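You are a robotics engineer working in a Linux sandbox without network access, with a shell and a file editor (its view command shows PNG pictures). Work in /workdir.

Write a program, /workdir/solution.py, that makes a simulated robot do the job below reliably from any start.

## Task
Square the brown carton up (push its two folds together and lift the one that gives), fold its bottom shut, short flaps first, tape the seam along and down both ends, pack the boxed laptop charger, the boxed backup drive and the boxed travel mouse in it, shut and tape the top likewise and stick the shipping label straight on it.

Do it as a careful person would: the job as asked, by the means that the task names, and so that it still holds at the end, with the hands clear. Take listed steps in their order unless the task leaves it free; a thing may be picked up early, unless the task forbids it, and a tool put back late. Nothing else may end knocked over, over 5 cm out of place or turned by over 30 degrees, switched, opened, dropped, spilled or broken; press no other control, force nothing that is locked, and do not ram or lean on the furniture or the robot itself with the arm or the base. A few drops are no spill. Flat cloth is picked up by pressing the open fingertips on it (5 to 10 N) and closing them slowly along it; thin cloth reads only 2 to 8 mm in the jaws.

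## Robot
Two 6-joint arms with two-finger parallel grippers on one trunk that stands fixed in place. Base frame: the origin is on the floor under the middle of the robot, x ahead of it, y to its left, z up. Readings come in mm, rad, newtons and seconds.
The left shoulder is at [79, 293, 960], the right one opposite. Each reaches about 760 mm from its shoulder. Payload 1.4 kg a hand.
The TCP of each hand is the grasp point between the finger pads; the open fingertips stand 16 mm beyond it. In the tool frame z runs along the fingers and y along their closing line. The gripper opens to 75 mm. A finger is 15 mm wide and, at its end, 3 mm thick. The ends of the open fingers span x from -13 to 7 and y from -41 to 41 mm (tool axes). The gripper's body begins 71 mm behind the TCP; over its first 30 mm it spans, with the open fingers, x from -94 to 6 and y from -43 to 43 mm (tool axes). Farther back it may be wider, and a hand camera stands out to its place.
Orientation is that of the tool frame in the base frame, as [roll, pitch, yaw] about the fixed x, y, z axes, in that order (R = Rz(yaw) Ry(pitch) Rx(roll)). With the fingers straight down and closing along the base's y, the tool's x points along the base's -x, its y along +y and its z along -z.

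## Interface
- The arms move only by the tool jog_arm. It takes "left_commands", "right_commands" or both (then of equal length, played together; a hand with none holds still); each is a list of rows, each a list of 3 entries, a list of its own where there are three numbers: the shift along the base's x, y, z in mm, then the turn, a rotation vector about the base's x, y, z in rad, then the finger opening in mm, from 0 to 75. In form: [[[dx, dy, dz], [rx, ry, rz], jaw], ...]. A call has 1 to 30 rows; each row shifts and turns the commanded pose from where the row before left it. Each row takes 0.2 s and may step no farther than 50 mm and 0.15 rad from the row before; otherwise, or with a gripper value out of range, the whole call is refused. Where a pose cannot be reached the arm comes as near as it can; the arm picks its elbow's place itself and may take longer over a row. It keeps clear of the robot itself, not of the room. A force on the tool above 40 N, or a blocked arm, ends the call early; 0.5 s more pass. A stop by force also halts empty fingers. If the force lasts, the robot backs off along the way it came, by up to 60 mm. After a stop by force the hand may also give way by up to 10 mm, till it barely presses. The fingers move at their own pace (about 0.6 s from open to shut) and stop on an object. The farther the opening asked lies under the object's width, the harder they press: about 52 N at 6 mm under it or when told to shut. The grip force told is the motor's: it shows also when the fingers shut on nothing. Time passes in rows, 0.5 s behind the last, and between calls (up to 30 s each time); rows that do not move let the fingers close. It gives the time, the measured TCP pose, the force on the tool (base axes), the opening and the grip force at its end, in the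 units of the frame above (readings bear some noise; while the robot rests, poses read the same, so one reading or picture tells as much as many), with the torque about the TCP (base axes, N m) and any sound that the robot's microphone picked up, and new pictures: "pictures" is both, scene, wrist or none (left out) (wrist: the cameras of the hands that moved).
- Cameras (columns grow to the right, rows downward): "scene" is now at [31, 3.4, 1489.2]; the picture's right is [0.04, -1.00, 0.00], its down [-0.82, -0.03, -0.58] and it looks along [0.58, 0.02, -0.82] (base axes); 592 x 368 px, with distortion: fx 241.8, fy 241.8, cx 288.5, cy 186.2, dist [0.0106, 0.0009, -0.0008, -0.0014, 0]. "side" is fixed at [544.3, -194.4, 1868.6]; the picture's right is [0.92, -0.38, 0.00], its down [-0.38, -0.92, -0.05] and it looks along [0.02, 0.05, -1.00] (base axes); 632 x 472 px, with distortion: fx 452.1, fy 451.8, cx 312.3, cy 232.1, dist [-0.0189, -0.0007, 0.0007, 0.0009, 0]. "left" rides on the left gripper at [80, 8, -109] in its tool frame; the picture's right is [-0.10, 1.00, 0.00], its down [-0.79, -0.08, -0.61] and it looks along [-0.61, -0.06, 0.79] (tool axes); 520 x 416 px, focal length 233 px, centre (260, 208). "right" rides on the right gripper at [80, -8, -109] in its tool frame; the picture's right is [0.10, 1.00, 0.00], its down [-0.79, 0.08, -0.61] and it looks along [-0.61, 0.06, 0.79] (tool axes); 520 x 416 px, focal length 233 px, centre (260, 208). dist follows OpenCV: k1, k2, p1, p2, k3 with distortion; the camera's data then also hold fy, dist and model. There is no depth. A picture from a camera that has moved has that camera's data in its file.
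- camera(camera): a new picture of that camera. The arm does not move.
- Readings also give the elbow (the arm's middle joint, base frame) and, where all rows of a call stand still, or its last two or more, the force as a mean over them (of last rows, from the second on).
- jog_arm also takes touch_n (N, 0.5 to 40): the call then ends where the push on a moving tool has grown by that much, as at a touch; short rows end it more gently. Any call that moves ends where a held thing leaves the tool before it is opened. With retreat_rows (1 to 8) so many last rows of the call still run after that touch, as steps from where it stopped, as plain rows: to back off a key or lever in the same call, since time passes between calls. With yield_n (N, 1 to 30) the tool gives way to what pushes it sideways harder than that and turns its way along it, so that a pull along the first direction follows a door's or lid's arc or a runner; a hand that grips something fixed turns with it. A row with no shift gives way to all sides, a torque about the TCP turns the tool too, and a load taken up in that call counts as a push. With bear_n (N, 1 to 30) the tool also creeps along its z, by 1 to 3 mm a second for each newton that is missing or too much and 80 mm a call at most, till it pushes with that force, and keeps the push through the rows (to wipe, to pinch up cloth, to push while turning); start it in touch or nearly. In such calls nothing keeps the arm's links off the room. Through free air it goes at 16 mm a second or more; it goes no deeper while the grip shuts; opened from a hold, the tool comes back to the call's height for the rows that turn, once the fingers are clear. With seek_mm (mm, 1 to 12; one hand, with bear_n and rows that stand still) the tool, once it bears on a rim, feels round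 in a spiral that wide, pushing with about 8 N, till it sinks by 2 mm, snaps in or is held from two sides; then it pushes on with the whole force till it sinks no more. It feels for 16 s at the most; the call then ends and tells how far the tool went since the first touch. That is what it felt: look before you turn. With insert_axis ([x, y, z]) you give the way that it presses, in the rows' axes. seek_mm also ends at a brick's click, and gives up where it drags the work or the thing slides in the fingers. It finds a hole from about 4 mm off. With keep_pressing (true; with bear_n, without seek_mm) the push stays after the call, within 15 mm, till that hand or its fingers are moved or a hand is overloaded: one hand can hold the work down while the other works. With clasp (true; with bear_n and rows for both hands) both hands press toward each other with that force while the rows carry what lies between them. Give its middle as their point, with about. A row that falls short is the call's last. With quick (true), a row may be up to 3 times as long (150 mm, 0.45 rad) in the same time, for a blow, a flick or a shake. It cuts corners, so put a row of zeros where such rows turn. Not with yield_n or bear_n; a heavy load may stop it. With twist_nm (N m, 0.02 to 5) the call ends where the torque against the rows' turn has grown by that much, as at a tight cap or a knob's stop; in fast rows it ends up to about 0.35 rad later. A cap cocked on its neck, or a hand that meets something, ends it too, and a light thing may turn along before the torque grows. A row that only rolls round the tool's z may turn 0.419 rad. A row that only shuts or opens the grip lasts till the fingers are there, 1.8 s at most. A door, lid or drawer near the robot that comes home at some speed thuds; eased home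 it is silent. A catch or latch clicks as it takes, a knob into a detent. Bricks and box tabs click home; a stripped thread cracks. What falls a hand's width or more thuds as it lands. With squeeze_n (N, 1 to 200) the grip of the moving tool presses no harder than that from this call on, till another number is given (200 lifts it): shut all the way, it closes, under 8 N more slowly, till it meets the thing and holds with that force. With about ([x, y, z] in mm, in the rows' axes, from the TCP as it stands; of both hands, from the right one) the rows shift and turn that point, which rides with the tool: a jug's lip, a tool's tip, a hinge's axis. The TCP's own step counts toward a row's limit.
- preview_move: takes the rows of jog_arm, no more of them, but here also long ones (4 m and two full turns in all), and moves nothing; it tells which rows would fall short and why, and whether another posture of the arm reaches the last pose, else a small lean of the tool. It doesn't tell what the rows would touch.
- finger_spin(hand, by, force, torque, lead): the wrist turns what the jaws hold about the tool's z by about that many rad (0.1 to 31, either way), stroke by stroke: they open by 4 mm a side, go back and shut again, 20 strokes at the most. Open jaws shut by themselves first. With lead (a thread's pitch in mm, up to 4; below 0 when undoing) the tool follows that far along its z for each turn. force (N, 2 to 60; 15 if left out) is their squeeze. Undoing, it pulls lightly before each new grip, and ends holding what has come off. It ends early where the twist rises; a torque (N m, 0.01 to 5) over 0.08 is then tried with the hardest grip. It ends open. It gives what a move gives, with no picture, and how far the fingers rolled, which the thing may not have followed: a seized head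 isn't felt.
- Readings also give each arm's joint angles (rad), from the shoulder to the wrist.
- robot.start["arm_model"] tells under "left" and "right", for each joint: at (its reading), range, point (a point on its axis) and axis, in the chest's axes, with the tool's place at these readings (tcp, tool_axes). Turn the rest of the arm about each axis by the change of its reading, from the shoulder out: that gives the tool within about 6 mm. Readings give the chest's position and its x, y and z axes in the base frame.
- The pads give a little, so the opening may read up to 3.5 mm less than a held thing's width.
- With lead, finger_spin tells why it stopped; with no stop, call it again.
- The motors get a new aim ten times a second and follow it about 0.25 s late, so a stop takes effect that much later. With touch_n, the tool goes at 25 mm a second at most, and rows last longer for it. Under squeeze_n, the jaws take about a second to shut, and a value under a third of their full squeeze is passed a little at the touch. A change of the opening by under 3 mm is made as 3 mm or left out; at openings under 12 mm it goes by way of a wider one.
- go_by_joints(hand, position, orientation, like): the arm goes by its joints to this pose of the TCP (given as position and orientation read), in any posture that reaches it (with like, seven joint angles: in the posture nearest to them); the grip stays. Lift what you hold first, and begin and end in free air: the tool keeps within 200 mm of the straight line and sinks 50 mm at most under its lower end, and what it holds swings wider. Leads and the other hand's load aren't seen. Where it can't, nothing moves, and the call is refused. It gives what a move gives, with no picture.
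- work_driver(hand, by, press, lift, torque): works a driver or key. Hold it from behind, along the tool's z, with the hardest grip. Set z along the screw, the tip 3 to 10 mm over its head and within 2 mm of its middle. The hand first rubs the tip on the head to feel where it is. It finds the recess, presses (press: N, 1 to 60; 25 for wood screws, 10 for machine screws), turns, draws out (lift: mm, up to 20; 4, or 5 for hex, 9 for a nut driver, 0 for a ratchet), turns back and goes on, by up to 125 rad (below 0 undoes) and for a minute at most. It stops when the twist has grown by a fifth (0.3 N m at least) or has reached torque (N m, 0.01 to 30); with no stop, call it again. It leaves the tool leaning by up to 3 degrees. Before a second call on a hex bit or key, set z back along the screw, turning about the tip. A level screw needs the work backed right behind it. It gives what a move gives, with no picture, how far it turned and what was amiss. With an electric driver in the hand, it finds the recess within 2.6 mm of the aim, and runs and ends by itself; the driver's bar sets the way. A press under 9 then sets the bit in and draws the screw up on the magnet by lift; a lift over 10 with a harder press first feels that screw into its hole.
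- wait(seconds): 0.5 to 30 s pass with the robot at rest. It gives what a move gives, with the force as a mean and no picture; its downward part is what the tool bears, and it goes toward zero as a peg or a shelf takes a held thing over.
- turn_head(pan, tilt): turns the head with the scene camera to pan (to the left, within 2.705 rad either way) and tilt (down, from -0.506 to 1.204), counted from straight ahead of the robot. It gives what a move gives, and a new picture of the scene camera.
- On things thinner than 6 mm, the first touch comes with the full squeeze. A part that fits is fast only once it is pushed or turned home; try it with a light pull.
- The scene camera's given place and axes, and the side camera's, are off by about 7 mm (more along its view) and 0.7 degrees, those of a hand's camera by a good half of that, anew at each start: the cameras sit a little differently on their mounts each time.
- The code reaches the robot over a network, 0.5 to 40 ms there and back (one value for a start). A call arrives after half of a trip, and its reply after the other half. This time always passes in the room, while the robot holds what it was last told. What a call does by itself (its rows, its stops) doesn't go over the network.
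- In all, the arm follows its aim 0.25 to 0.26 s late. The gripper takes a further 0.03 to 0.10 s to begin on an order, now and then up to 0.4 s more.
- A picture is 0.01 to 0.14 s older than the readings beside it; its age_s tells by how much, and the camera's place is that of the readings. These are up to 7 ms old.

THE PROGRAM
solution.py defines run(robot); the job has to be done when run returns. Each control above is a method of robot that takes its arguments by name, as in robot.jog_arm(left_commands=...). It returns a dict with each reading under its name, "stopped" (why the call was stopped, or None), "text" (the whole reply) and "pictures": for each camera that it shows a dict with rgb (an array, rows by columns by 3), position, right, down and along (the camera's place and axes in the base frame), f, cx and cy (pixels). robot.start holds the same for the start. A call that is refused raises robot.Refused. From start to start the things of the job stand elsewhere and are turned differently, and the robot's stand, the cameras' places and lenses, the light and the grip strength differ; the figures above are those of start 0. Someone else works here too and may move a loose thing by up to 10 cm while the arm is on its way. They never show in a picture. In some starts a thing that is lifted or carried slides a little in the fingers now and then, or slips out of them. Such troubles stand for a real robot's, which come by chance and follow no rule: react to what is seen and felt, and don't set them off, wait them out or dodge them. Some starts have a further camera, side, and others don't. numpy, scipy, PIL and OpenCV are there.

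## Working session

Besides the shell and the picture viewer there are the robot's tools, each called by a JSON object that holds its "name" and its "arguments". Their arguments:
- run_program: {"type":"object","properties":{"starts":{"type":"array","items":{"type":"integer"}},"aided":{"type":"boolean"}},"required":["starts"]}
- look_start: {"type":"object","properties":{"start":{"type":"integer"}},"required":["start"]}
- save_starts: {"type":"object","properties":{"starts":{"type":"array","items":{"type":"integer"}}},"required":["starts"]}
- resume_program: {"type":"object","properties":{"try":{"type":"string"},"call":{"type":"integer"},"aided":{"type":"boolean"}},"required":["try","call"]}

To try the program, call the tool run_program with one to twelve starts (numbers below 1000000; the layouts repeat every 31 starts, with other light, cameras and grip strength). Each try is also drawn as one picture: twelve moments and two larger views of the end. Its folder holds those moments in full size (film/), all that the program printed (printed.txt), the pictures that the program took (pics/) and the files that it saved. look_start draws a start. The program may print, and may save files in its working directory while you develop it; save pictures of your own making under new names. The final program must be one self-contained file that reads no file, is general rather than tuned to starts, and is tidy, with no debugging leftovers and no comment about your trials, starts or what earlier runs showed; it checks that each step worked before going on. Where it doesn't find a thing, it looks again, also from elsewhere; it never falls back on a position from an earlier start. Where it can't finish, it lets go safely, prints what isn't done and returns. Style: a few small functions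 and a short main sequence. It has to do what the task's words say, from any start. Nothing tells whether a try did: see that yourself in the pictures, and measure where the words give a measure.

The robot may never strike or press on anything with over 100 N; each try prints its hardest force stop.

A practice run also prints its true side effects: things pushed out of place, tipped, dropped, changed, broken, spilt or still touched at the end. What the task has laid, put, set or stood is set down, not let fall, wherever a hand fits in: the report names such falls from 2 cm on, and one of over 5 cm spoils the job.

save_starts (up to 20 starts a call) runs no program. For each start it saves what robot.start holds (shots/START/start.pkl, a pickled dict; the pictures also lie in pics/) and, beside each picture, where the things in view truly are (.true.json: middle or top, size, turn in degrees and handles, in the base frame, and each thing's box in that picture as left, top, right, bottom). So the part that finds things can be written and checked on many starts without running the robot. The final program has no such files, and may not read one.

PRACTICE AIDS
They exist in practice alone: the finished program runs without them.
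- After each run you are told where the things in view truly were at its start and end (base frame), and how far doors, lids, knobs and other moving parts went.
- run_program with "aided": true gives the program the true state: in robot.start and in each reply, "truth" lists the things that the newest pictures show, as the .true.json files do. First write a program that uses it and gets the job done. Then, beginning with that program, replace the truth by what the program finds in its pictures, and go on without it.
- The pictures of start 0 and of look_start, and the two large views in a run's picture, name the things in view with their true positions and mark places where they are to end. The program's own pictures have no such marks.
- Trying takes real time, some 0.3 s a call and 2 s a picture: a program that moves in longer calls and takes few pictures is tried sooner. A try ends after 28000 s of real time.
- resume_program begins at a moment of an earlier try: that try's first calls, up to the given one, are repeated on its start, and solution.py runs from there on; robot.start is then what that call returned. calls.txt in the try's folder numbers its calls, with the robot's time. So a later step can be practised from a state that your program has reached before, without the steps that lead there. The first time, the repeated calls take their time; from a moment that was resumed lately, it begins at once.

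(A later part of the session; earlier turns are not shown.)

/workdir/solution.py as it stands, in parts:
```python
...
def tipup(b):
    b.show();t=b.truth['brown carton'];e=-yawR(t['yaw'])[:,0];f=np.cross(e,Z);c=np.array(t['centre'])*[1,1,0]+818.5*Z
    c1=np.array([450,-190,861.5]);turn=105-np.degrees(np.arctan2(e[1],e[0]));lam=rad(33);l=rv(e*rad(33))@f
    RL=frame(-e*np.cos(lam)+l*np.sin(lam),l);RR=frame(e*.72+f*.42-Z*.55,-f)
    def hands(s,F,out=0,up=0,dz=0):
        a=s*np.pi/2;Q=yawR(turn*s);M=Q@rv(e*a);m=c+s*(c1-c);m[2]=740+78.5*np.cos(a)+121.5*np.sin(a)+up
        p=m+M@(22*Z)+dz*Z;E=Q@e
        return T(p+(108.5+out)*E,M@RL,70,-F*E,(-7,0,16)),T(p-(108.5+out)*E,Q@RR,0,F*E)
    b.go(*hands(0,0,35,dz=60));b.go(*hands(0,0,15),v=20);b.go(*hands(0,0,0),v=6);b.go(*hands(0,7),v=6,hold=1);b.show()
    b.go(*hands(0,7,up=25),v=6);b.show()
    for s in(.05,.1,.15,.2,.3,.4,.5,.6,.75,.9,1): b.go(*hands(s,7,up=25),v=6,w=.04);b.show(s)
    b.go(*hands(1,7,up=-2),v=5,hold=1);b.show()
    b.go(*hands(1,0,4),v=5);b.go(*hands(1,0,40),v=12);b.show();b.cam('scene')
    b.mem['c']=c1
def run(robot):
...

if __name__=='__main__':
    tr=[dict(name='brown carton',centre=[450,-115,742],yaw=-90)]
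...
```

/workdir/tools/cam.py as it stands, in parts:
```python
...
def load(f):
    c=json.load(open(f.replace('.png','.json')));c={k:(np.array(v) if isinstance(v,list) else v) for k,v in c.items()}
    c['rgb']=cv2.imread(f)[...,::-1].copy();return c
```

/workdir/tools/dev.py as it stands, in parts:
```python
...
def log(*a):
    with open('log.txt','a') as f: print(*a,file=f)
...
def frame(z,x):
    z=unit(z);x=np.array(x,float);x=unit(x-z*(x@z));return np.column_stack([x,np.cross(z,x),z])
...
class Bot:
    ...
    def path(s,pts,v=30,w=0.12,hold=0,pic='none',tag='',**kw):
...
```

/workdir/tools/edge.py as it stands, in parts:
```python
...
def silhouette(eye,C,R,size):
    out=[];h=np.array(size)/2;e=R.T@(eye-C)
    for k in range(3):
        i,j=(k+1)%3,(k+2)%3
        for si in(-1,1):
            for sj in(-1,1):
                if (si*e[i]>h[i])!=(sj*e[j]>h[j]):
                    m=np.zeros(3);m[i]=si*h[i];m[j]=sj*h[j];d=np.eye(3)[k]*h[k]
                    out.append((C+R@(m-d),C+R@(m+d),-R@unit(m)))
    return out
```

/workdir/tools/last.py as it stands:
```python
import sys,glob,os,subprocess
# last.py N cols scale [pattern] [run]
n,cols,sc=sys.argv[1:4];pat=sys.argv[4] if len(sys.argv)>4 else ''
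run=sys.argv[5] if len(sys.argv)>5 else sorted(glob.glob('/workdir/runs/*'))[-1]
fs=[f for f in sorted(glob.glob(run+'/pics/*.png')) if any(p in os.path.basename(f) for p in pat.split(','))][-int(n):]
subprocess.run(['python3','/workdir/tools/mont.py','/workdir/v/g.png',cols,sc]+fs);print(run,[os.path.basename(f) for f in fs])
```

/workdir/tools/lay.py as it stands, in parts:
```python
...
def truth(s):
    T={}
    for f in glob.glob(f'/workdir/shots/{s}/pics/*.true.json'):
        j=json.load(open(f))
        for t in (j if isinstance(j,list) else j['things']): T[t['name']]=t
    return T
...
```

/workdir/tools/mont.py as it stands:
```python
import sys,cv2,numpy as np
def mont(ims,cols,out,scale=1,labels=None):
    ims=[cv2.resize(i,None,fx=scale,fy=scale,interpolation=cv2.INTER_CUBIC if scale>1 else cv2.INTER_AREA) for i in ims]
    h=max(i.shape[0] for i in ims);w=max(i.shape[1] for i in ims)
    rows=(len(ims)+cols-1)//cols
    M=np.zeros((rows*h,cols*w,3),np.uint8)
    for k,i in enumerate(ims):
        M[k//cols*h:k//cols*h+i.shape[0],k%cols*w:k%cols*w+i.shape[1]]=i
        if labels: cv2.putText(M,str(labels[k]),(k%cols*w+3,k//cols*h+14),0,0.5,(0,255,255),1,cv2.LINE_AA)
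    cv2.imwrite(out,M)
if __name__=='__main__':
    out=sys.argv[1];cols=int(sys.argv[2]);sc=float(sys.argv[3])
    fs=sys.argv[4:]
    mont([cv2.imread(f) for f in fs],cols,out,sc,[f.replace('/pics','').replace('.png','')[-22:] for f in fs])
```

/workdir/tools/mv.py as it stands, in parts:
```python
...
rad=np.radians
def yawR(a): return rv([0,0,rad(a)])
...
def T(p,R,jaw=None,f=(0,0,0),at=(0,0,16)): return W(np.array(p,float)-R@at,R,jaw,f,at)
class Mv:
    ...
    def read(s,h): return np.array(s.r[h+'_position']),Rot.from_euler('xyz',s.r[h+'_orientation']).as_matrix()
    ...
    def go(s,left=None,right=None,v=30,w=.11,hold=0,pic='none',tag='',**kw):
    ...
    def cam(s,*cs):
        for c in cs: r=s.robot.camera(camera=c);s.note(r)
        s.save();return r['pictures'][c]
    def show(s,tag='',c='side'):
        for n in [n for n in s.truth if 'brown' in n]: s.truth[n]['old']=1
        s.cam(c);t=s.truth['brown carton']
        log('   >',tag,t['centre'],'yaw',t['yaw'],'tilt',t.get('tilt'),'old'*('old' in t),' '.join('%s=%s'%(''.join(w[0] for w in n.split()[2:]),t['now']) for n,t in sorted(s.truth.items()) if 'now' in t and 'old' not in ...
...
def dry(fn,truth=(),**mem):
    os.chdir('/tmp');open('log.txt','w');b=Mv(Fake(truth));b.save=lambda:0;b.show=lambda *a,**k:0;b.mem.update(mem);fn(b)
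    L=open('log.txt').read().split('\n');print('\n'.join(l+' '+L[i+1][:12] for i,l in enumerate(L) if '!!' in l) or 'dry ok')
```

{"name": "resume_program", "arguments": {"try": "019_start1", "call": 54, "aided": true}}

```text
start 1: the program ran to its end; ended at 80 s after 36 calls; force stops 0; side effects: carton left is still touched; picture: runs/020_start1/film.png
truly, at the start (base frame, mm): brown carton middle [450.0, -115.0, 742.0], turned -90.0 degrees; boxed laptop charger middle [350.0, 186.0, 757.0], turned 62.0 degrees; brown carton inside top [410.0, -115.0, 818.0], turned -90.0 degrees; boxed backup drive middle [489.0, 132.0, 752.0], turned -122.0 degrees; boxed travel mouse middle [402.0, 323.0, 758.0], turned 32.0 degrees; shipping label middle [614.0, 120.0, 815.0], turned -90.0 degrees; brown carton left bottom flap middle [370.0, -85.0, 748.0], turned to 0.0 degrees (shut 90.0, open 0.0); brown carton front bottom flap middle [366.0, -115.0, 742.0], turned to 0.0 degrees (shut 90.0, open 0.0); brown carton left wall middle [450.0, -85.0, 748.0], turned to 2.0 degrees (shut 90.0, open 0.0); brown carton back bottom flap middle [366.0, -265.0, 751.0], turned to 0.0 degrees (shut 90.0, open 0.0); brown carton back wall middle [450.0, -265.0, 751.0], turned to 178.0 degrees (shut 90.0, open 0.0); brown carton left top flap middle [530.0, -85.0, 748.0], turned to 0.0 degrees (shut 90.0, open 0.0); brown carton front top flap middle [534.0, -115.0, 742.0], turned to 0.0 degrees (shut 90.0, open 0.0); brown carton back top flap middle [534.0, -265.0, 751.0], turned to 0.0 degrees (shut 90.0, open 0.0); label feeder middle [640.0, 120.0, 777.0], turned -90.0 degrees
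truly, at the end (base frame, mm): brown carton middle [415.0, -25.0, 742.0], turned -77.0 degrees; boxed laptop charger middle [350.0, 186.0, 757.0], turned 62.0 degrees; brown carton inside top [376.0, -34.0, 818.0], turned -77.0 degrees; boxed backup drive middle [488.0, 153.0, 752.0], turned -127.0 degrees; boxed travel mouse middle [402.0, 323.0, 758.0], turned 32.0 degrees; shipping label middle [614.0, 120.0, 815.0], turned -90.0 degrees; brown carton left wall middle [404.0, 20.0, 791.0], turned to 37.7 degrees (shut 90.0, open 0.0); brown carton left top flap middle [482.0, 38.0, 790.0], turned to 1.2 degrees (shut 90.0, open 0.0); brown carton back wall middle [442.0, -141.0, 837.0], turned to 142.4 degrees (shut 90.0, open 0.0); brown carton left bottom flap middle [326.0, 2.0, 791.0], turned to 0.0 degrees (shut 90.0, open 0.0); brown carton back top flap middle [523.0, -121.0, 837.0], turned to 0.1 degrees (shut 90.0, open 0.0); brown carton front top flap middle [496.0, -6.0, 742.0], turned to 0.6 degrees (shut 90.0, open 0.0); brown carton back bottom flap middle [360.0, -160.0, 837.0], turned to 0.1 degrees (shut 90.0, open 0.0); brown carton front bottom flap middle [333.0, -44.0, 742.0], turned to 0.7 degrees (shut 90.0, open 0.0); brown carton right wall middle [453.0, -186.0, 788.0], turned to 37.7 degrees (shut 90.0, open 0.0); brown carton right top flap middle [531.0, -168.0, 788.0], turned to -0.0 degrees (shut 90.0, open 0.0)
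truly, parts that move: brown carton left bottom flap turns from 90 (shut) to 0 (open) degrees: 0 at the start, 0 to 0 on the way, 0 at the end; brown carton front bottom flap turns from 90 (shut) to 0 (open) degrees: 0 at the start, 0 to 0.8 on the way, 0.7 at the end; brown carton left wall turns from 90 (shut) to 0 (open) degrees: 2 at the start, 2 to 135 on the way, 37.7 at the end; brown carton back bottom flap turns from 90 (shut) to 0 (open) degrees: 0 at the start, 0 to 0.1 on the way, 0.1 at the end; brown carton back wall turns from 90 (shut) to 0 (open) degrees: 178 at the start, 45 to 178 on the way, 142.4 at the end; brown carton left top flap turns from 90 (shut) to 0 (open) degrees: 0 at the start, 0 to 4.2 on the way, 1.2 at the end; brown carton front top flap turns from 90 (shut) to 0 (open) degrees: 0 at the start, 0 to 0.7 on the way, 0.6 at the end; brown carton back top flap turns from 90 (shut) to 0 (open) degrees: 0 at the start, 0 to 0.1 on the way, 0.1 at the end
NO STATE
```

```bash
cd /workdir; tools/lg 100 110 | tail -n +8
```

```text
 59.9 l [445 -59 847] e [-4 -5 7] [0 -1 -2] F [-1 5 0] g70 
 59.9 r [444 -269 840] e [-5 2 0] [1 1 1] F [0 -4 -1] g0 
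 > [449, -162, 742] yaw -91 tilt 0 lw=89.1 
 61.5 l [445 -59 869] e [-4 -5 4] [0 0 -2] F [1 4 -2] g70 
 61.5 r [444 -269 865] e [-5 3 -1] [1 1 1] F [0 -4 -1] g0 
 > [448, -162, 765] yaw -91 tilt 1 lw=88.3 
 62.5 l [446 -63 884] e [-3 -7 9] [0 -2 -3] F [-1 4 0] g70 
 62.5 r [448 -270 874] e [-4 3 -1] [1 1 0] F [0 -2 -1] g0 
 > 0.05 [443, -167, 754] yaw -87 tilt 7 lw=84.8 
 63.5 l [447 -65 894] e [-3 -8 11] [-1 -2 -3] F [0 2 -2] g70 
 63.5 r [452 -271 884] e [-4 3 1] [1 1 0] F [-1 -3 0] g0 
 > 0.1 [445, -166, 759] yaw -85 tilt 9 lw=80.7 
 64.4 l [449 -68 903] e [-1 -9 12] [-1 -2 -3] F [0 2 -3] g70 
 64.4 r [455 -272 894] e [-3 3 3] [2 1 0] F [-2 -2 0] g0 
 > 0.15 [446, -164, 764] yaw -85 tilt 12 lw=75.8 
 65.5 l [449 -70 912] e [-1 -11 14] [-2 -2 -3] F [-2 2 -1] g70 
 65.5 r [457 -271 902] e [-4 5 4] [2 1 0] F [-2 -2 0] g0 
 > 0.2 [447, -161, 768] yaw -84 tilt 15 lw=71.8 
 66.8 l [450 -76 927] e [0 -14 17] [-2 -3 -4] F [0 1 -1] g70 
 66.8 r [460 -269 916] e [-7 9 7] [3 2 0] F [-1 2 0] g0 
 > 0.3 [444, -137, 742] yaw -85 tilt 0 lw=74.6 
 68.2 l [452 -79 939] e [1 -15 21] [-3 -4 -4] F [-1 0 0] g70 
 68.2 r [466 -271 926] e [-7 9 8] [4 2 0] F [-1 0 0] g0 
 > 0.4 [444, -137, 742] yaw -85 tilt 0 lw=74.6 
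 69.6 l [453 -80 942] e [3 -13 20] [-3 -4 -3] F [-2 0 0] g70 
 69.6 r [471 -273 931] e [-8 9 9] [4 2 0] F [-3 2 -1] g0 
 > 0.5 [444, -137, 742] yaw -85 tilt 0 lw=74.6 
 71 l [455 -81 941] e [5 -12 19] [-3 -4 -3] F [-2 1 0] g70 
 71 r [477 -273 931] e [-7 10 9] [4 2 0] F [-1 0 -1] g0 
 > 0.6 [444, -137, 742] yaw -85 tilt 0 lw=74.6 
 72.8 l [455 -84 932] e [7 -11 17] [-3 -5 -2] F [-2 1 1] g70 
 72.8 r [483 -276 925] e [-8 10 9] [4 3 0] F [-2 1 0] g0 
 > 0.75 [444, -137, 742] yaw -85 tilt 0 lw=74.6 
 74.6 l [454 -86 913] e [9 -10 13] [-2 -5 -2] F [-2 0 -1] g70 
 74.6 r [489 -279 911] e [-8 9 10] [4 3 0] F [-2 1 1] g0 
 > 0.9 [444, -137, 742] yaw -85 tilt 0 lw=74.4 
 75.9 l [455 -93 909] e [11 -14 23] [-4 -7 -3] F [0 0 4] g70 
 75.9 r [491 -280 897] e [-8 9 11] [4 3 -1] F [-2 2 -1] g0 
 > 1 [444, -137, 742] yaw -85 tilt 0 lw=69.3 
 77.9 l [450 -90 879] e [7 -11 19] [-4 -5 -3] F [0 0 1] g70 
 77.9 r [490 -278 871] e [-9 11 11] [4 3 0] F [0 0 2] g0 
 > [434, -85, 742] yaw -81 tilt 0 lw=45.7 
 78.9 l [444 -79 868] e [2 -3 6] [-2 -2 -2] F [2 -1 1] g70 
 78.9 r [497 -293 864] e [-3 0 2] [1 1 0] F [1 -1 0] g0 
 80.1 l [436 -43 865] e [3 -3 4] [-1 -1 -1] F [2 -2 0] g70 
 80.1 r [510 -330 864] e [1 -3 3] [0 0 0] F [-2 1 2] g0 
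 > [415, -25, 742] yaw -77 tilt 0 lw=37.6 
```

```bash
cd /workdir; python3 - <<'E'
s=open('solution.py').read()
a=s.index("    b.go(*hands(0,7,up=25)");z=s.index("    b.mem['c']")
s=s[:a]+'''    b.go(*hands(0,10,-4),v=6,hold=1);b.show()
    b.go(*hands(0,10,-4,up=25),v=6);b.show()
    b.go(*hands(0,10,-4,up=25),hold=10);b.show('held')
    b.go(*hands(0,10,-4,up=45),v=6);b.show('up')
    for s in(.02,.05,.1,.2,.3,.5,.75,1): b.go(*hands(s,10,-4,up=45 if s<.3 else 25),v=6,w=.04);b.show(s)
    b.go(*hands(1,10,-4,up=-2),v=5,hold=1);b.show()
    b.go(*hands(1,0,4),v=5);b.go(*hands(1,0,40),v=12);b.show();b.cam('scene')
'''+s[z:]
open('solution.py','w').write(s)
E
python3 solution.py
```

```text
dry ok
```

{"name": "resume_program", "arguments": {"try": "019_start1", "call": 54, "aided": true}}

```text
start 1: the program ran to its end; ended at 84 s after 36 calls; force stops 0; side effects: none; picture: runs/021_start1/film.png
truly, at the start (base frame, mm): brown carton middle [450.0, -115.0, 742.0], turned -90.0 degrees; boxed laptop charger middle [350.0, 186.0, 757.0], turned 62.0 degrees; brown carton inside top [410.0, -115.0, 818.0], turned -90.0 degrees; boxed backup drive middle [489.0, 132.0, 752.0], turned -122.0 degrees; boxed travel mouse middle [402.0, 323.0, 758.0], turned 32.0 degrees; shipping label middle [614.0, 120.0, 815.0], turned -90.0 degrees; brown carton left bottom flap middle [370.0, -85.0, 748.0], turned to 0.0 degrees (shut 90.0, open 0.0); brown carton front bottom flap middle [366.0, -115.0, 742.0], turned to 0.0 degrees (shut 90.0, open 0.0); brown carton left wall middle [450.0, -85.0, 748.0], turned to 2.0 degrees (shut 90.0, open 0.0); brown carton back bottom flap middle [366.0, -265.0, 751.0], turned to 0.0 degrees (shut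 90.0, open 0.0); brown carton back wall middle [450.0, -265.0, 751.0], turned to 178.0 degrees (shut 90.0, open 0.0); brown carton left top flap middle [530.0, -85.0, 748.0], turned to 0.0 degrees (shut 90.0, open 0.0); brown carton front top flap middle [534.0, -115.0, 742.0], turned to 0.0 degrees (shut 90.0, open 0.0); brown carton back top flap middle [534.0, -265.0, 751.0], turned to 0.0 degrees (shut 90.0, open 0.0); label feeder middle [640.0, 120.0, 777.0], turned -90.0 degrees
truly, at the end (base frame, mm): brown carton middle [435.0, -123.0, 742.0], turned -82.0 degrees; boxed laptop charger middle [350.0, 186.0, 757.0], turned 62.0 degrees; brown carton inside top [396.0, -128.0, 818.0], turned -82.0 degrees; boxed backup drive middle [489.0, 132.0, 752.0], turned -122.0 degrees; boxed travel mouse middle [402.0, 323.0, 758.0], turned 32.0 degrees; shipping label middle [614.0, 120.0, 815.0], turned -90.0 degrees; brown carton left wall middle [427.0, -62.0, 805.0], turned to 53.1 degrees (shut 90.0, open 0.0); brown carton left top flap middle [506.0, -51.0, 804.0], turned to 1.2 degrees (shut 90.0, open 0.0); brown carton left bottom flap middle [348.0, -73.0, 805.0], turned to 0.0 degrees (shut 90.0, open 0.0); brown carton right wall middle [456.0, -273.0, 803.0], turned to 53.1 degrees (shut 90.0, open 0.0); brown carton right top flap middle [535.0, -262.0, 802.0], turned to -0.0 degrees (shut 90.0, open 0.0); brown carton back wall middle [447.0, -212.0, 866.0], turned to 126.9 degrees (shut 90.0, open 0.0); brown carton back top flap middle [531.0, -200.0, 865.0], turned to 0.1 degrees (shut 90.0, open 0.0); brown carton right bottom flap middle [377.0, -284.0, 802.0], turned to -0.0 degrees (shut 90.0, open 0.0); brown carton front top flap middle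 [518.0, -111.0, 742.0], turned to 1.0 degrees (shut 90.0, open 0.0); brown carton back bottom flap middle [364.0, -223.0, 865.0], turned to 0.2 degrees (shut 90.0, open 0.0)
truly, parts that move: brown carton left bottom flap turns from 90 (shut) to 0 (open) degrees: 0 at the start, 0 to 0 on the way, 0 at the end; brown carton front bottom flap turns from 90 (shut) to 0 (open) degrees: 0 at the start, 0 to 0.3 on the way, 0.3 at the end; brown carton left wall turns from 90 (shut) to 0 (open) degrees: 2 at the start, 2 to 89.8 on the way, 53.1 at the end; brown carton back bottom flap turns from 90 (shut) to 0 (open) degrees: 0 at the start, 0 to 0.2 on the way, 0.2 at the end; brown carton back wall turns from 90 (shut) to 0 (open) degrees: 178 at the start, 90.2 to 178 on the way, 126.9 at the end; brown carton left top flap turns from 90 (shut) to 0 (open) degrees: 0 at the start, 0 to 1.2 on the way, 1.2 at the end; brown carton front top flap turns from 90 (shut) to 0 (open) degrees: 0 at the start, 0 to 1 on the way, 1 at the end; brown carton back top flap turns from 90 (shut) to 0 (open) degrees: 0 at the start, 0 to 0.1 on the way, 0.1 at the end
```

```bash
cd /workdir; tools/lg 100 110 | tail -n +11
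```

```text
 60.9 l [447 -61 849] e [-2 -3 8] [0 -1 -2] F [0 12 2] g70 
 60.9 r [444 -267 841] e [-5 0 0] [1 0 1] F [0 -11 0] g0 
 > [450, -163, 742] yaw -91 tilt 0 lw=89.8 
 62.5 l [446 -62 868] e [-3 -4 3] [1 0 -2] F [0 9 -1] g70 
 62.5 r [446 -267 865] e [-3 1 -1] [1 0 1] F [0 -7 0] g0 
 > [449, -166, 753] yaw -89 tilt 6 lw=85.7 
 65.2 l [445 -62 868] e [-4 -4 3] [1 0 -2] F [0 8 -2] g70 
 65.2 r [447 -266 865] e [-2 1 -1] [1 0 1] F [0 -8 -1] g0 
 > held [449, -166, 754] yaw -89 tilt 7 lw=85.7 
 66.6 l [441 -65 886] e [-8 -6 1] [1 0 -3] F [0 4 -3] g70 
 66.6 r [446 -264 887] e [-3 4 1] [2 0 1] F [0 -3 -1] g0 
 > up [442, -136, 767] yaw -87 tilt 14 lw=62.2 
 67.4 l [441 -69 895] e [-8 -10 5] [0 -1 -4] F [0 5 -2] g70 
 67.4 r [445 -261 892] e [-6 7 3] [3 1 1] F [0 -3 0] g0 
 > 0.02 [435, -125, 774] yaw -86 tilt 16 lw=53.8 
 68.3 l [441 -74 905] e [-9 -14 10] [-1 -2 -5] F [-1 3 -1] g70 
 68.3 r [445 -259 901] e [-7 10 7] [4 2 1] F [0 0 -1] g0 
 > 0.05 [434, -123, 779] yaw -85 tilt 19 lw=50.5 
 69.3 l [441 -80 924] e [-9 -18 21] [-3 -3 -5] F [0 1 -1] g70 
 69.3 r [447 -258 913] e [-8 12 9] [4 2 1] F [-2 -1 1] g0 
 > 0.1 [435, -126, 778] yaw -83 tilt 21 lw=52.8 
 70.7 l [444 -83 941] e [-7 -20 23] [-3 -4 -5] F [-1 -1 -1] g70 
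 70.7 r [452 -260 930] e [-10 13 12] [5 3 1] F [-2 0 -1] g0 
 > 0.2 [436, -122, 742] yaw -83 tilt 0 lw=70.6 
 72 l [447 -86 937] e [-4 -20 27] [-4 -4 -5] F [-1 2 1] g70 
 72 r [458 -260 923] e [-10 14 13] [5 3 1] F [-2 0 0] g0 
 > 0.3 [436, -122, 742] yaw -83 tilt 0 lw=70.6 
 74.4 l [453 -90 948] e [2 -19 26] [-5 -4 -4] F [-2 2 0] g70 
 74.4 r [467 -264 934] e [-11 14 12] [6 3 0] F [-2 0 0] g0 
 > 0.5 [436, -122, 742] yaw -83 tilt 0 lw=70.6 
 77 l [457 -93 938] e [8 -16 22] [-4 -5 -3] F [-2 0 0] g70 
 77 r [479 -268 931] e [-11 14 15] [5 3 0] F [-2 1 1] g0 
 > 0.75 [436, -122, 742] yaw -83 tilt 0 lw=70.6 
 79.5 l [456 -98 909] e [12 -15 23] [-5 -8 -3] F [-1 0 3] g70 
 79.5 r [488 -272 901] e [-10 14 15] [6 4 -1] F [-2 1 0] g0 
 > 1 [436, -122, 742] yaw -83 tilt 0 lw=66.8 
 81.5 l [450 -94 877] e [6 -11 18] [-4 -5 -2] F [0 1 1] g70 
 81.5 r [486 -270 876] e [-13 15 17] [6 5 0] F [-2 1 1] g0 
 > [436, -122, 742] yaw -83 tilt 0 lw=55.6 
 82.7 l [442 -76 863] e [-1 0 2] [-1 0 -1] F [2 -1 -1] g70 
 82.7 r [498 -292 867] e [-3 1 5] [1 1 0] F [-3 1 1] g0 
 83.8 l [435 -40 861] e [2 1 -1] [1 0 0] F [2 -1 0] g70 
 83.8 r [512 -330 864] e [2 -3 3] [0 -1 0] F [-3 2 1] g0 
 > [435, -123, 742] yaw -82 tilt 0 lw=53.1 
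```

```bash
cd /workdir; ls runs/021_start1/pics | head -14 | tr '\n' ' '; python3 tools/last.py 30 4 0.55 side >/dev/null; python3 - <<'E'
import glob,pickle,cv2,numpy as np
for f in sorted(glob.glob('/workdir/runs/021_start1/st_*.pkl'))[4:11]:
    t=pickle.load(open(f,'rb'))['truth'];print(f[-8:],{n[13:]:v['centre'] for n,v in t.items() if 'brown' in n and 'old' not in v and ('wall' in n or 'back' in n or n=='brown carton')})
fs=sorted(glob.glob('/workdir/runs/021_start1/pics/*side.png'))[2:8]
ims=[cv2.resize(cv2.imread(f)[20:330,150:520],None,fx=1.2,fy=1.2) for f in fs]
cv2.imwrite('/workdir/v/g.png',np.vstack([np.hstack(ims[:3]),np.hstack(ims[3:])]))
E
```

```text
066_side.json 066_side.png 067_side.json 067_side.png 073_side.json 073_side.png 075_side.json 075_side.png 078_side.json 078_side.png 080_side.json 080_side.png 082_side.json 082_side.png Traceback (most recent call last):
  File "<stdin>", line 3, in <module>
ModuleNotFoundError: No module named 'mv'
```

View /workdir/v/g.png

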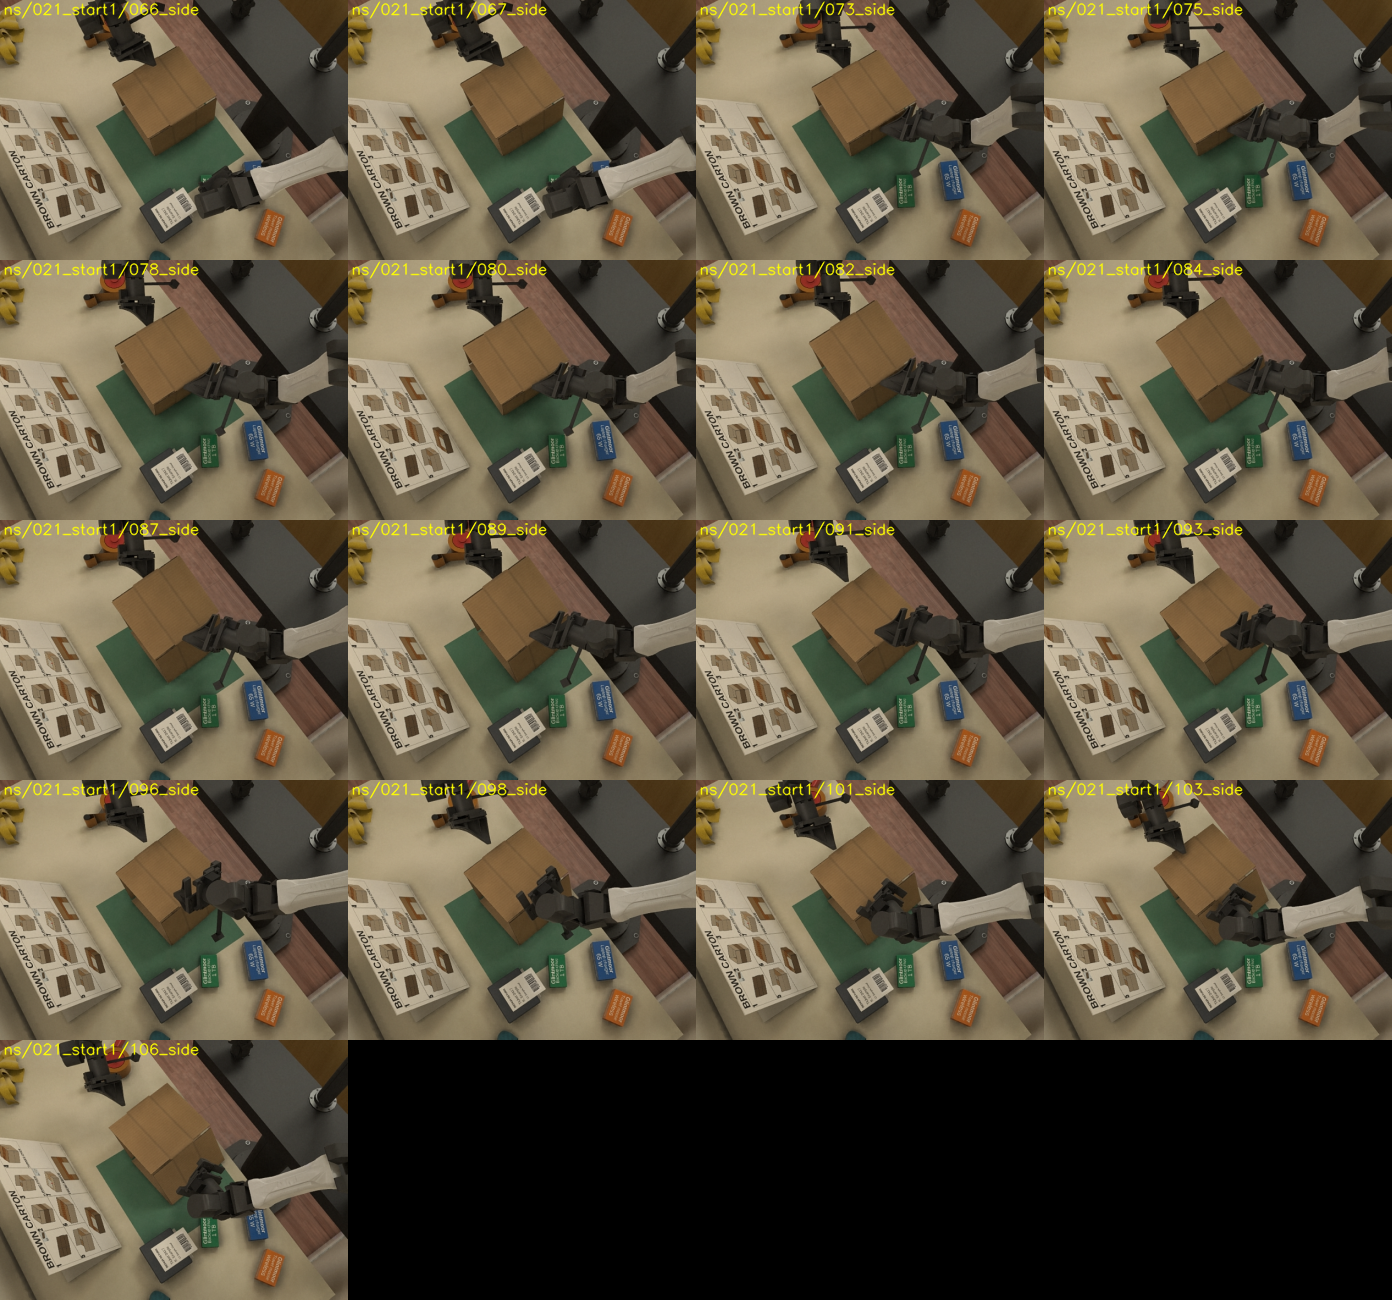

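```bash
cd /workdir; python3 - <<'E'
import sys;sys.path.insert(0,'/workdir/tools')
import glob,pickle,cv2,numpy as np
for r in('020','021'):
  for f in sorted(glob.glob('/workdir/runs/%s_start1/st_*.pkl'%r))[5:14]:
    t=pickle.load(open(f,'rb'))['truth'];print(f[-8:-4],' '.join('%s%s'%(''.join(w[0] for w in n.split()[2:]),np.array(v['centre']).astype(int)) for n,v in sorted(t.items()) if 'brown' in n and 'old' not in v and 'inside' not in n and ('wall' in n or 'back' in n or n=='brown carton')))
E
```

```text
61.5 [ 448 -162  765] bbf[ 365 -163  919] btf[ 532 -165  919] bw[ 449 -164  919] lw[450 -56 841] rw[ 447 -269  843]
62.5 [ 443 -167  754] bbf[ 359 -168  908] btf[ 526 -158  907] bw[ 443 -163  907] lw[436 -59 819] rw[ 449 -271  843]
63.5 [ 445 -166  759] bbf[ 361 -172  912] btf[ 528 -159  912] bw[ 445 -165  912] lw[436 -61 819] rw[ 453 -271  853]
64.4 [ 446 -164  764] bbf[ 363 -175  918] btf[ 530 -160  918] bw[ 446 -168  918] lw[437 -62 819] rw[ 456 -270  863]
65.5 [ 447 -161  768] bbf[ 364 -178  922] btf[ 531 -161  922] bw[ 448 -169  922] lw[437 -62 819] rw[ 458 -268  872]
66.8 [ 444 -137  742] bbf[ 363 -184  890] btf[ 530 -170  890] bw[ 447 -177  890] lw[436 -51 817]
68.2 [ 444 -137  742] bbf[ 363 -184  890] btf[ 530 -170  890] bw[ 447 -177  890] lw[436 -51 817]
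69.6 [ 444 -137  742] bbf[ 363 -184  890] btf[ 530 -170  890] bw[ 447 -177  890] lw[436 -51 817]
71.0 [ 444 -137  742] bbf[ 363 -184  890] btf[ 530 -170  890] bw[ 447 -177  890] lw[436 -51 817]
60.9 [ 450 -163  742] bbf[ 366 -161  895] btf[ 534 -165  895] bw[ 450 -163  895] lw[452 -56 819] rw[ 448 -270  819]
62.5 [ 449 -166  753] bbf[ 365 -161  907] btf[ 533 -159  907] bw[ 449 -160  907] lw[448 -57 819] rw[ 450 -269  842]
65.2 [ 449 -166  754] bbf[ 365 -161  907] btf[ 533 -159  907] bw[ 449 -160  907] lw[448 -57 819] rw[ 451 -269  843]
66.6 [ 442 -136  767] bbf[ 360 -175  916] btf[ 527 -167  916] bw[ 444 -171  916] lw[438 -50 817] rw[ 448 -257  866]
67.4 [ 435 -125  774] bbf[ 360 -179  922] btf[ 528 -171  915] bw[ 444 -175  919] lw[433 -48 818] rw[ 446 -253  875]
68.3 [ 434 -123  779] bbf[ 359 -180  926] btf[ 526 -169  919] bw[ 443 -174  922] lw[430 -48 817] rw[ 446 -250  884]
69.3 [ 435 -126  778] bbf[ 356 -177  926] btf[ 523 -158  926] bw[ 440 -168  926] lw[426 -47 816] rw[ 449 -246  888]
70.7 [ 436 -122  742] bbf[ 359 -182  887] btf[ 525 -161  887] bw[ 442 -171  887] lw[425 -41 815] rw[ 453 -253  814]
72.0 [ 436 -122  742] bbf[ 359 -182  887] btf[ 525 -161  887] bw[ 442 -171  887] lw[425 -41 815] rw[ 453 -253  814]
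```

```bash
cd /workdir; python3 - <<'E'
s=open('solution.py').read()
a=s.index("    b.go(*hands(0,10,-4),v=6");z=s.index("    for s in(.02")
s=s[:a]+'''    for k in range(3):
        b.go(*hands(0,7,-4),v=6,hold=1)
        b.go(*hands(0,7,-4,up=25),v=6);b.show();log(b.truth['brown carton left wall']['centre'])
        b.go(*hands(0,7,-4,up=45),v=6,hold=5);b.show();log(b.truth['brown carton left wall']['centre'])
        if b.truth['brown carton left wall']['centre'][2]>850: break
        b.go(*hands(0,7,-4,up=0),v=6);b.go(*hands(0,0,15),v=10);b.show()
'''+s[z:].replace("10,-4","7,-4").replace("(.02,.05,.1,.2,.3,.5,.75,1)","(.1,.3,.5,.75,1)")
s=s[:s.index("if __name__")]
open('solution.py','w').write(s)
E
```

```text
(no output)
```

{"name": "resume_program", "arguments": {"try": "019_start1", "call": 54, "aided": true}}

```text
start 1: the program ran to its end; ended at 102 s after 46 calls; force stops 0; side effects: carton left is still touched; picture: runs/022_start1/film.png
truly, at the start (base frame, mm): brown carton middle [450.0, -115.0, 742.0], turned -90.0 degrees; boxed laptop charger middle [350.0, 186.0, 757.0], turned 62.0 degrees; brown carton inside top [410.0, -115.0, 818.0], turned -90.0 degrees; boxed backup drive middle [489.0, 132.0, 752.0], turned -122.0 degrees; boxed travel mouse middle [402.0, 323.0, 758.0], turned 32.0 degrees; shipping label middle [614.0, 120.0, 815.0], turned -90.0 degrees; brown carton left bottom flap middle [370.0, -85.0, 748.0], turned to 0.0 degrees (shut 90.0, open 0.0); brown carton front bottom flap middle [366.0, -115.0, 742.0], turned to 0.0 degrees (shut 90.0, open 0.0); brown carton left wall middle [450.0, -85.0, 748.0], turned to 2.0 degrees (shut 90.0, open 0.0); brown carton back bottom flap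 middle [366.0, -265.0, 751.0], turned to 0.0 degrees (shut 90.0, open 0.0); brown carton back wall middle [450.0, -265.0, 751.0], turned to 178.0 degrees (shut 90.0, open 0.0); brown carton left top flap middle [530.0, -85.0, 748.0], turned to 0.0 degrees (shut 90.0, open 0.0); brown carton front top flap middle [534.0, -115.0, 742.0], turned to 0.0 degrees (shut 90.0, open 0.0); brown carton back top flap middle [534.0, -265.0, 751.0], turned to 0.0 degrees (shut 90.0, open 0.0); label feeder middle [640.0, 120.0, 777.0], turned -90.0 degrees
truly, at the end (base frame, mm): brown carton middle [429.0, -23.0, 742.0], turned -80.0 degrees; boxed laptop charger middle [350.0, 186.0, 757.0], turned 62.0 degrees; brown carton inside top [390.0, -29.0, 818.0], turned -80.0 degrees; boxed backup drive middle [488.0, 148.0, 752.0], turned -126.0 degrees; boxed travel mouse middle [402.0, 323.0, 758.0], turned 32.0 degrees; shipping label middle [614.0, 120.0, 815.0], turned -90.0 degrees; brown carton left wall middle [421.0, 23.0, 791.0], turned to 37.7 degrees (shut 90.0, open 0.0); brown carton left bottom flap middle [342.0, 10.0, 791.0], turned to 0.0 degrees (shut 90.0, open 0.0); brown carton back wall middle [449.0, -140.0, 837.0], turned to 142.3 degrees (shut 90.0, open 0.0); brown carton left top flap middle [500.0, 37.0, 791.0], turned to 1.0 degrees (shut 90.0, open 0.0); brown carton back bottom flap middle [367.0, -154.0, 837.0], turned to 0.1 degrees (shut 90.0, open 0.0); brown carton front bottom flap middle [346.0, -37.0, 742.0], turned to 0.7 degrees (shut 90.0, open 0.0); brown carton back top flap middle [532.0, -125.0, 837.0], turned to 0.2 degrees (shut 90.0, open 0.0); brown carton front top flap middle [512.0, -9.0, 742.0], turned to 0.9 degrees (shut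 90.0, open 0.0); brown carton right wall middle [457.0, -186.0, 788.0], turned to 37.7 degrees (shut 90.0, open 0.0); brown carton right bottom flap middle [378.0, -199.0, 788.0], turned to 0.2 degrees (shut 90.0, open 0.0)
truly, parts that move: brown carton left bottom flap turns from 90 (shut) to 0 (open) degrees: 0 at the start, 0 to 0 on the way, 0 at the end; brown carton front bottom flap turns from 90 (shut) to 0 (open) degrees: 0 at the start, 0 to 0.8 on the way, 0.7 at the end; brown carton left wall turns from 90 (shut) to 0 (open) degrees: 2 at the start, 2 to 91.5 on the way, 37.7 at the end; brown carton back bottom flap turns from 90 (shut) to 0 (open) degrees: 0 at the start, 0 to 0.1 on the way, 0.1 at the end; brown carton back wall turns from 90 (shut) to 0 (open) degrees: 178 at the start, 88.5 to 178 on the way, 142.3 at the end; brown carton left top flap turns from 90 (shut) to 0 (open) degrees: 0 at the start, 0 to 1.2 on the way, 1 at the end; brown carton front top flap turns from 90 (shut) to 0 (open) degrees: 0 at the start, 0 to 1.8 on the way, 0.9 at the end; brown carton back top flap turns from 90 (shut) to 0 (open) degrees: 0 at the start, 0 to 0.2 on the way, 0.2 at the end
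```

```bash
cd /workdir; tools/lg 100 110 | tail -n +11 | grep -v " r \["
```

```text
 60.9 l [448 -60 847] e [-1 -1 7] [0 -1 -2] F [-1 9 2] g70 
 62.4 l [447 -60 868] e [-2 -2 3] [1 0 -1] F [1 5 -3] g70 
 > [450, -162, 757] yaw -91 tilt 4 lw=85 
[452, -56, 826]
 64.8 l [444 -63 887] e [-5 -5 2] [1 0 -2] F [0 4 -2] g70 
 > [440, -150, 765] yaw -87 tilt 12 lw=71 
[435, -54, 819]
 67 l [447 -69 865] e [-2 -10 24] [-2 -3 -3] F [-3 7 6] g69 
 68 l [451 -40 844] e [2 -1 3] [1 0 0] F [2 -1 0] g70 
 > [444, -105, 742] yaw -88 tilt 0 lw=56.9 
 69.5 l [453 -58 852] e [4 1 12] [0 -2 0] F [-1 13 4] g69 
 71.1 l [449 -59 868] e [0 -1 2] [1 -1 -1] F [1 6 -2] g70 
 > [446, -158, 752] yaw -88 tilt 2 lw=86.1 
[444, -54, 826]
 73.5 l [445 -62 888] e [-4 -3 2] [1 -1 -2] F [0 5 -2] g70 
 > [446, -161, 760] yaw -86 tilt 10 lw=79.2 
[439, -56, 819]
 75.6 l [452 -63 864] e [3 -4 24] [-1 -4 -1] F [-2 11 6] g69 
 76.6 l [449 -41 844] e [0 -1 3] [1 -1 0] F [0 0 -2] g70 
 > [453, -167, 742] yaw -88 tilt 0 lw=84 
 78.1 l [450 -61 853] e [1 -3 13] [0 -2 -1] F [-2 9 4] g70 
 79.7 l [448 -61 869] e [-1 -2 3] [1 -1 -1] F [-1 6 -1] g70 
 > [452, -164, 753] yaw -89 tilt 6 ftf=1.8 lw=85.2 
[451, -56, 820]
 82 l [444 -63 888] e [-5 -4 2] [1 0 -2] F [0 4 -2] g70 
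 > [448, -146, 764] yaw -87 tilt 12 lw=69.6 
[442, -52, 818]
 84.2 l [448 -69 862] e [-1 -10 21] [-2 -3 -3] F [-2 6 5] g69 
 85.2 l [449 -41 845] e [0 -2 5] [0 -1 0] F [1 -1 -1] g70 
 > [452, -97, 742] yaw -88 tilt 0 lw=54.4 
 88.1 l [448 -66 913] e [-1 -5 10] [0 -2 -2] F [0 5 0] g70 
 > 0.1 [453, -110, 756] yaw -85 tilt 7 lw=61.1 
 90.3 l [450 -81 931] e [-1 -15 21] [-3 -3 -4] F [-2 1 0] g70 
 > 0.3 [453, -111, 742] yaw -85 tilt 0 lw=63.1 
 92.7 l [453 -85 942] e [2 -14 20] [-3 -4 -3] F [-2 1 0] g70 
 > 0.5 [453, -111, 742] yaw -85 tilt 0 lw=63.1 
 95.5 l [455 -88 934] e [6 -12 18] [-3 -4 -2] F [-2 1 0] g70 
 > 0.75 [453, -111, 742] yaw -85 tilt 0 lw=63.1 
 98 l [452 -93 900] e [8 -9 14] [-2 -5 -2] F [-2 0 1] g70 
 > 1 [453, -111, 742] yaw -85 tilt 0 lw=59.7 
 100 l [450 -94 877] e [5 -10 18] [-3 -4 -2] F [1 -2 2] g70 
 > [447, -82, 742] yaw -83 tilt 0 lw=44.4 
 101 l [444 -79 867] e [2 -3 6] [-1 -1 -1] F [1 0 0] g70 
 102.1 l [435 -43 865] e [2 -2 4] [-1 0 -1] F [2 0 0] g70 
 > [429, -23, 742] yaw -80 tilt 0 lw=37.7 
```

```bash
cd /workdir; cat tools/s2.py | head -40; cp solution.py tools/exp_sq2.py; cat > solution.py <<'E'
import sys; sys.path.insert(0,'/workdir/tools')
from mv import *
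def test(b):
    b.show();t=b.truth['brown carton'];e=-yawR(t['yaw'])[:,0];f=np.cross(e,Z);c=np.array(t['centre'])*[1,1,0]+818.5*Z
    RR=frame(e*.72+f*.42-Z*.55,-f)
    for name,RL,j,at in(('closed',frame(-e*.72+f*.42-Z*.55,-f),0,(0,0,16)),('open+x',frame(-e*.8+f*.25-Z*.55,-f*.42+Z*.9),50,(3,0,16)),('open-x',frame(-e*.87+f*.25-Z*.42,f*.5-Z*.85),50,(-9,0,16))):
        def hands(F,out=0,up=0):
            p=c+(10+up)*Z
            return T(p+(108.5+out)*e,RL,j,-F*e,at),T(p-(108.5+out)*e,RR,0,F*e)
        log(name)
        b.go(*hands(0,35,60));b.go(*hands(0,15),v=20);b.go(*hands(0,-3),v=6);b.go(*hands(7,-3),v=6,hold=1)
        for up in(20,40):
            b.go(*hands(7,-3,up),v=6,hold=3);b.show();log(b.truth['brown carton left wall']['centre'])
        b.go(*hands(7,-3,0),v=6);b.go(*hands(0,0),v=6);b.go(*hands(0,35),v=10);b.go(*hands(0,35,60));b.show()
def run(robot):
    b=Mv(robot);b.off={'left':rad([1.15,-.8,1.06,-2.58,1.63,3.36]),'right':rad([-.27,.64,-.06,-2.22,-1.39,-.12])}
    test(b)
if __name__=='__main__':
    tr=[dict(name='brown carton',centre=[450,-163,742],yaw=-90),dict(name='brown carton left wall',centre=0)]
    dry(test,tr)
E
python3 solution.py
```

```text
from mv import *
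import itertools
def mg(h,w):
    a,r=margin(h,w.p,w.R);return min(np.degrees(a),r/2)
# states: half height, half depth at start
def lefts(c,psi,lam,a0,hs,off):
    e=yawR(psi)[:,0];f=np.cross(e,Z);l=rv(e*rad(a0))@f;R=frame(-e*np.cos(rad(lam))+l*np.sin(rad(lam)),l);out=[]
    for s in(0,.33,.66,1):
        a=s*np.pi/2;M=rv(e*a);p=np.r_[c,740+hs[0]*np.cos(a)+hs[1]*np.sin(a)+10*(0<s<1)]+M@(off[0]*Z+off[1]*f)
        out+=[T(p+(108.5+o)*e,M@R,44,at=(-7,0,16)) for o in((0,30) if s in(0,1) else(0,))]
    return out
for psi in(80,90,100,110):
  for c in((440,-130),(440,-170),(440,-210),(480,-130),(480,-170),(480,-210),(520,-170)):
    res=[]
    for lam,a0 in itertools.product((10,20,30,40),(0,15,30,45)):
        res.append((round(min(mg('left',w) for w in lefts(c,psi,lam,a0,(78.5,121.5),(25,0))+lefts(c,psi,lam,a0,(78.5,45),(25,0)))),lam,a0))
    print(psi,c,sorted(res)[::-1][:4],'|',[r for r in res if r[1:] in((40,30),(40,15),(30,30))])
  !! margin 2 left [447.  -5. 895.] [0.38, 0.55, 2.04, -0.22, 0.87, 2.02] 195  11.0 l [450
  !! margin 0 left [447. -25. 835.] [0.43, 0.75, 2.02, -0.43, 0.9, 2.06] 192  12.0 l [450
  !! margin -2 left [447. -43. 835.] [0.47, 0.77, 1.99, -0.43, 0.93, 2.1] 185  13.0 l [448
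  !! margin -2 left [447. -43. 835.] [0.48, 0.77, 1.99, -0.46, 0.89, 2.1] 185  14.0 l [444
  !! margin -2 left [447. -43. 855.] [0.48, 0.71, 1.99, -0.4, 0.89, 2.1] 185  15.0 l [444
  !! margin -2 left [447. -43. 875.] [0.48, 0.65, 1.98, -0.34, 0.89, 2.1] 184  16.0 l [444
  !! margin -2 left [447. -43. 835.] [0.48, 0.77, 1.99, -0.46, 0.89, 2.1] 185  17.0 l [444
  !! margin -2 left [447. -40. 835.] [0.46, 0.76, 2.0, -0.43, 0.93, 2.09] 186  18.0 l [449
  !! margin -1 left [447. -31. 835.] [0.44, 0.76, 2.01, -0.43, 0.91, 2.08] 190  19.0 l [450
  !! margin 2 left [447.  -5. 865.] [0.38, 0.64, 2.06, -0.32, 0.87, 2.02] 198  20.0 l [450
  !! margin -61 left [448.  -4. 893.] [0.43, 0.5, 2.18, -0.32, 0.83, -3.13] 224  21.0 l [447
```

```bash
cd /workdir; python3 - <<'E'
s=open('solution.py').read()
a=s.index("('open+x'");z=s.index("        def hands")
s=s[:a]+"('open+x',frame(-e*.8+f*.45-Z*.4,-f*.75+Z*.66),50,(3,0,16)),('open-x',frame(-e*.92+f*.33-Z*.22,f*.84-Z*.54),50,(-9,0,16))):\n"+s[z:]
open('solution.py','w').write(s)
E
python3 solution.py | cut -c1-100 | head -5
```

```text
  !! margin -61 left [448.  -3. 891.] [0.45, 0.58, 2.3, -0.77, 0.87, -3.12] 251  21.0 l [447
```

```bash
cd /workdir; python3 - <<'E'
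s=open('solution.py').read()
s=s.replace("        log(name)\n","        log(name)\n        if name=='open-x': b.go(left=T(c+150*e+90*Z,frame(-e*.8+f*.45-Z*.4,-Z),50))\n")
open('solution.py','w').write(s)
E
python3 solution.py | cut -c1-100 | head -5
```

```text
dry ok
```

{"name": "resume_program", "arguments": {"try": "019_start1", "call": 54, "aided": true}}

```text
start 1: the program ran to its end; ended at 102 s after 41 calls; force stops 0; side effects: none; picture: runs/023_start1/film.png
truly, at the start (base frame, mm): brown carton middle [450.0, -115.0, 742.0], turned -90.0 degrees; boxed laptop charger middle [350.0, 186.0, 757.0], turned 62.0 degrees; brown carton inside top [410.0, -115.0, 818.0], turned -90.0 degrees; boxed backup drive middle [489.0, 132.0, 752.0], turned -122.0 degrees; boxed travel mouse middle [402.0, 323.0, 758.0], turned 32.0 degrees; shipping label middle [614.0, 120.0, 815.0], turned -90.0 degrees; brown carton left bottom flap middle [370.0, -85.0, 748.0], turned to 0.0 degrees (shut 90.0, open 0.0); brown carton front bottom flap middle [366.0, -115.0, 742.0], turned to 0.0 degrees (shut 90.0, open 0.0); brown carton left wall middle [450.0, -85.0, 748.0], turned to 2.0 degrees (shut 90.0, open 0.0); brown carton back bottom flap middle [366.0, -265.0, 751.0], turned to 0.0 degrees (shut 90.0, open 0.0); brown carton back wall middle [450.0, -265.0, 751.0], turned to 178.0 degrees (shut 90.0, open 0.0); brown carton left top flap middle [530.0, -85.0, 748.0], turned to 0.0 degrees (shut 90.0, open 0.0); brown carton front top flap middle [534.0, -115.0, 742.0], turned to 0.0 degrees (shut 90.0, open 0.0); brown carton back top flap middle [534.0, -265.0, 751.0], turned to 0.0 degrees (shut 90.0, open 0.0); label feeder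 middle [640.0, 120.0, 777.0], turned -90.0 degrees
truly, at the end (base frame, mm): brown carton middle [490.0, -21.0, 742.0], turned -106.0 degrees; boxed laptop charger middle [350.0, 186.0, 757.0], turned 62.0 degrees; brown carton inside top [452.0, -10.0, 818.0], turned -106.0 degrees; boxed backup drive middle [493.0, 145.0, 752.0], turned -116.0 degrees; boxed travel mouse middle [402.0, 323.0, 758.0], turned 32.0 degrees; shipping label middle [614.0, 120.0, 815.0], turned -90.0 degrees; brown carton left bottom flap middle [427.0, 48.0, 794.0], turned to 0.0 degrees (shut 90.0, open 0.0); brown carton left wall middle [504.0, 26.0, 794.0], turned to 40.5 degrees (shut 90.0, open 0.0); brown carton back bottom flap middle [379.0, -108.0, 843.0], turned to 0.0 degrees (shut 90.0, open 0.0); brown carton back wall middle [460.0, -131.0, 843.0], turned to 139.5 degrees (shut 90.0, open 0.0); brown carton front bottom flap middle [410.0, 2.0, 742.0], turned to 0.2 degrees (shut 90.0, open 0.0); brown carton left top flap middle [581.0, 4.0, 793.0], turned to 1.3 degrees (shut 90.0, open 0.0); brown carton right wall middle [446.0, -178.0, 791.0], turned to 40.5 degrees (shut 90.0, open 0.0); brown carton right top flap middle [523.0, -200.0, 791.0], turned to -0.1 degrees (shut 90.0, open 0.0); brown carton back top flap middle [540.0, -153.0, 843.0], turned to 0.0 degrees (shut 90.0, open 0.0); brown carton front top flap middle [571.0, -44.0, 742.0], turned to 0.0 degrees (shut 90.0, open 0.0)
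truly, parts that move: brown carton left bottom flap turns from 90 (shut) to 0 (open) degrees: 0 at the start, 0 to 0 on the way, 0 at the end; brown carton front bottom flap turns from 90 (shut) to 0 (open) degrees: 0 at the start, 0 to 0.3 on the way, 0.2 at the end; brown carton left wall turns from 90 (shut) to 0 (open) degrees: 2 at the start, 2 to 83.2 on the way, 40.5 at the end; brown carton back bottom flap turns from 90 (shut) to 0 (open) degrees: 0 at the start, 0 to 0 on the way, 0 at the end; brown carton back wall turns from 90 (shut) to 0 (open) degrees: 178 at the start, 96.8 to 178 on the way, 139.5 at the end; brown carton left top flap turns from 90 (shut) to 0 (open) degrees: 0 at the start, 0 to 1.3 on the way, 1.3 at the end; brown carton front top flap turns from 90 (shut) to 0 (open) degrees: 0 at the start, 0 to 0 on the way, 0 at the end; brown carton back top flap turns from 90 (shut) to 0 (open) degrees: 0 at the start, 0 to 0 on the way, 0 at the end
```

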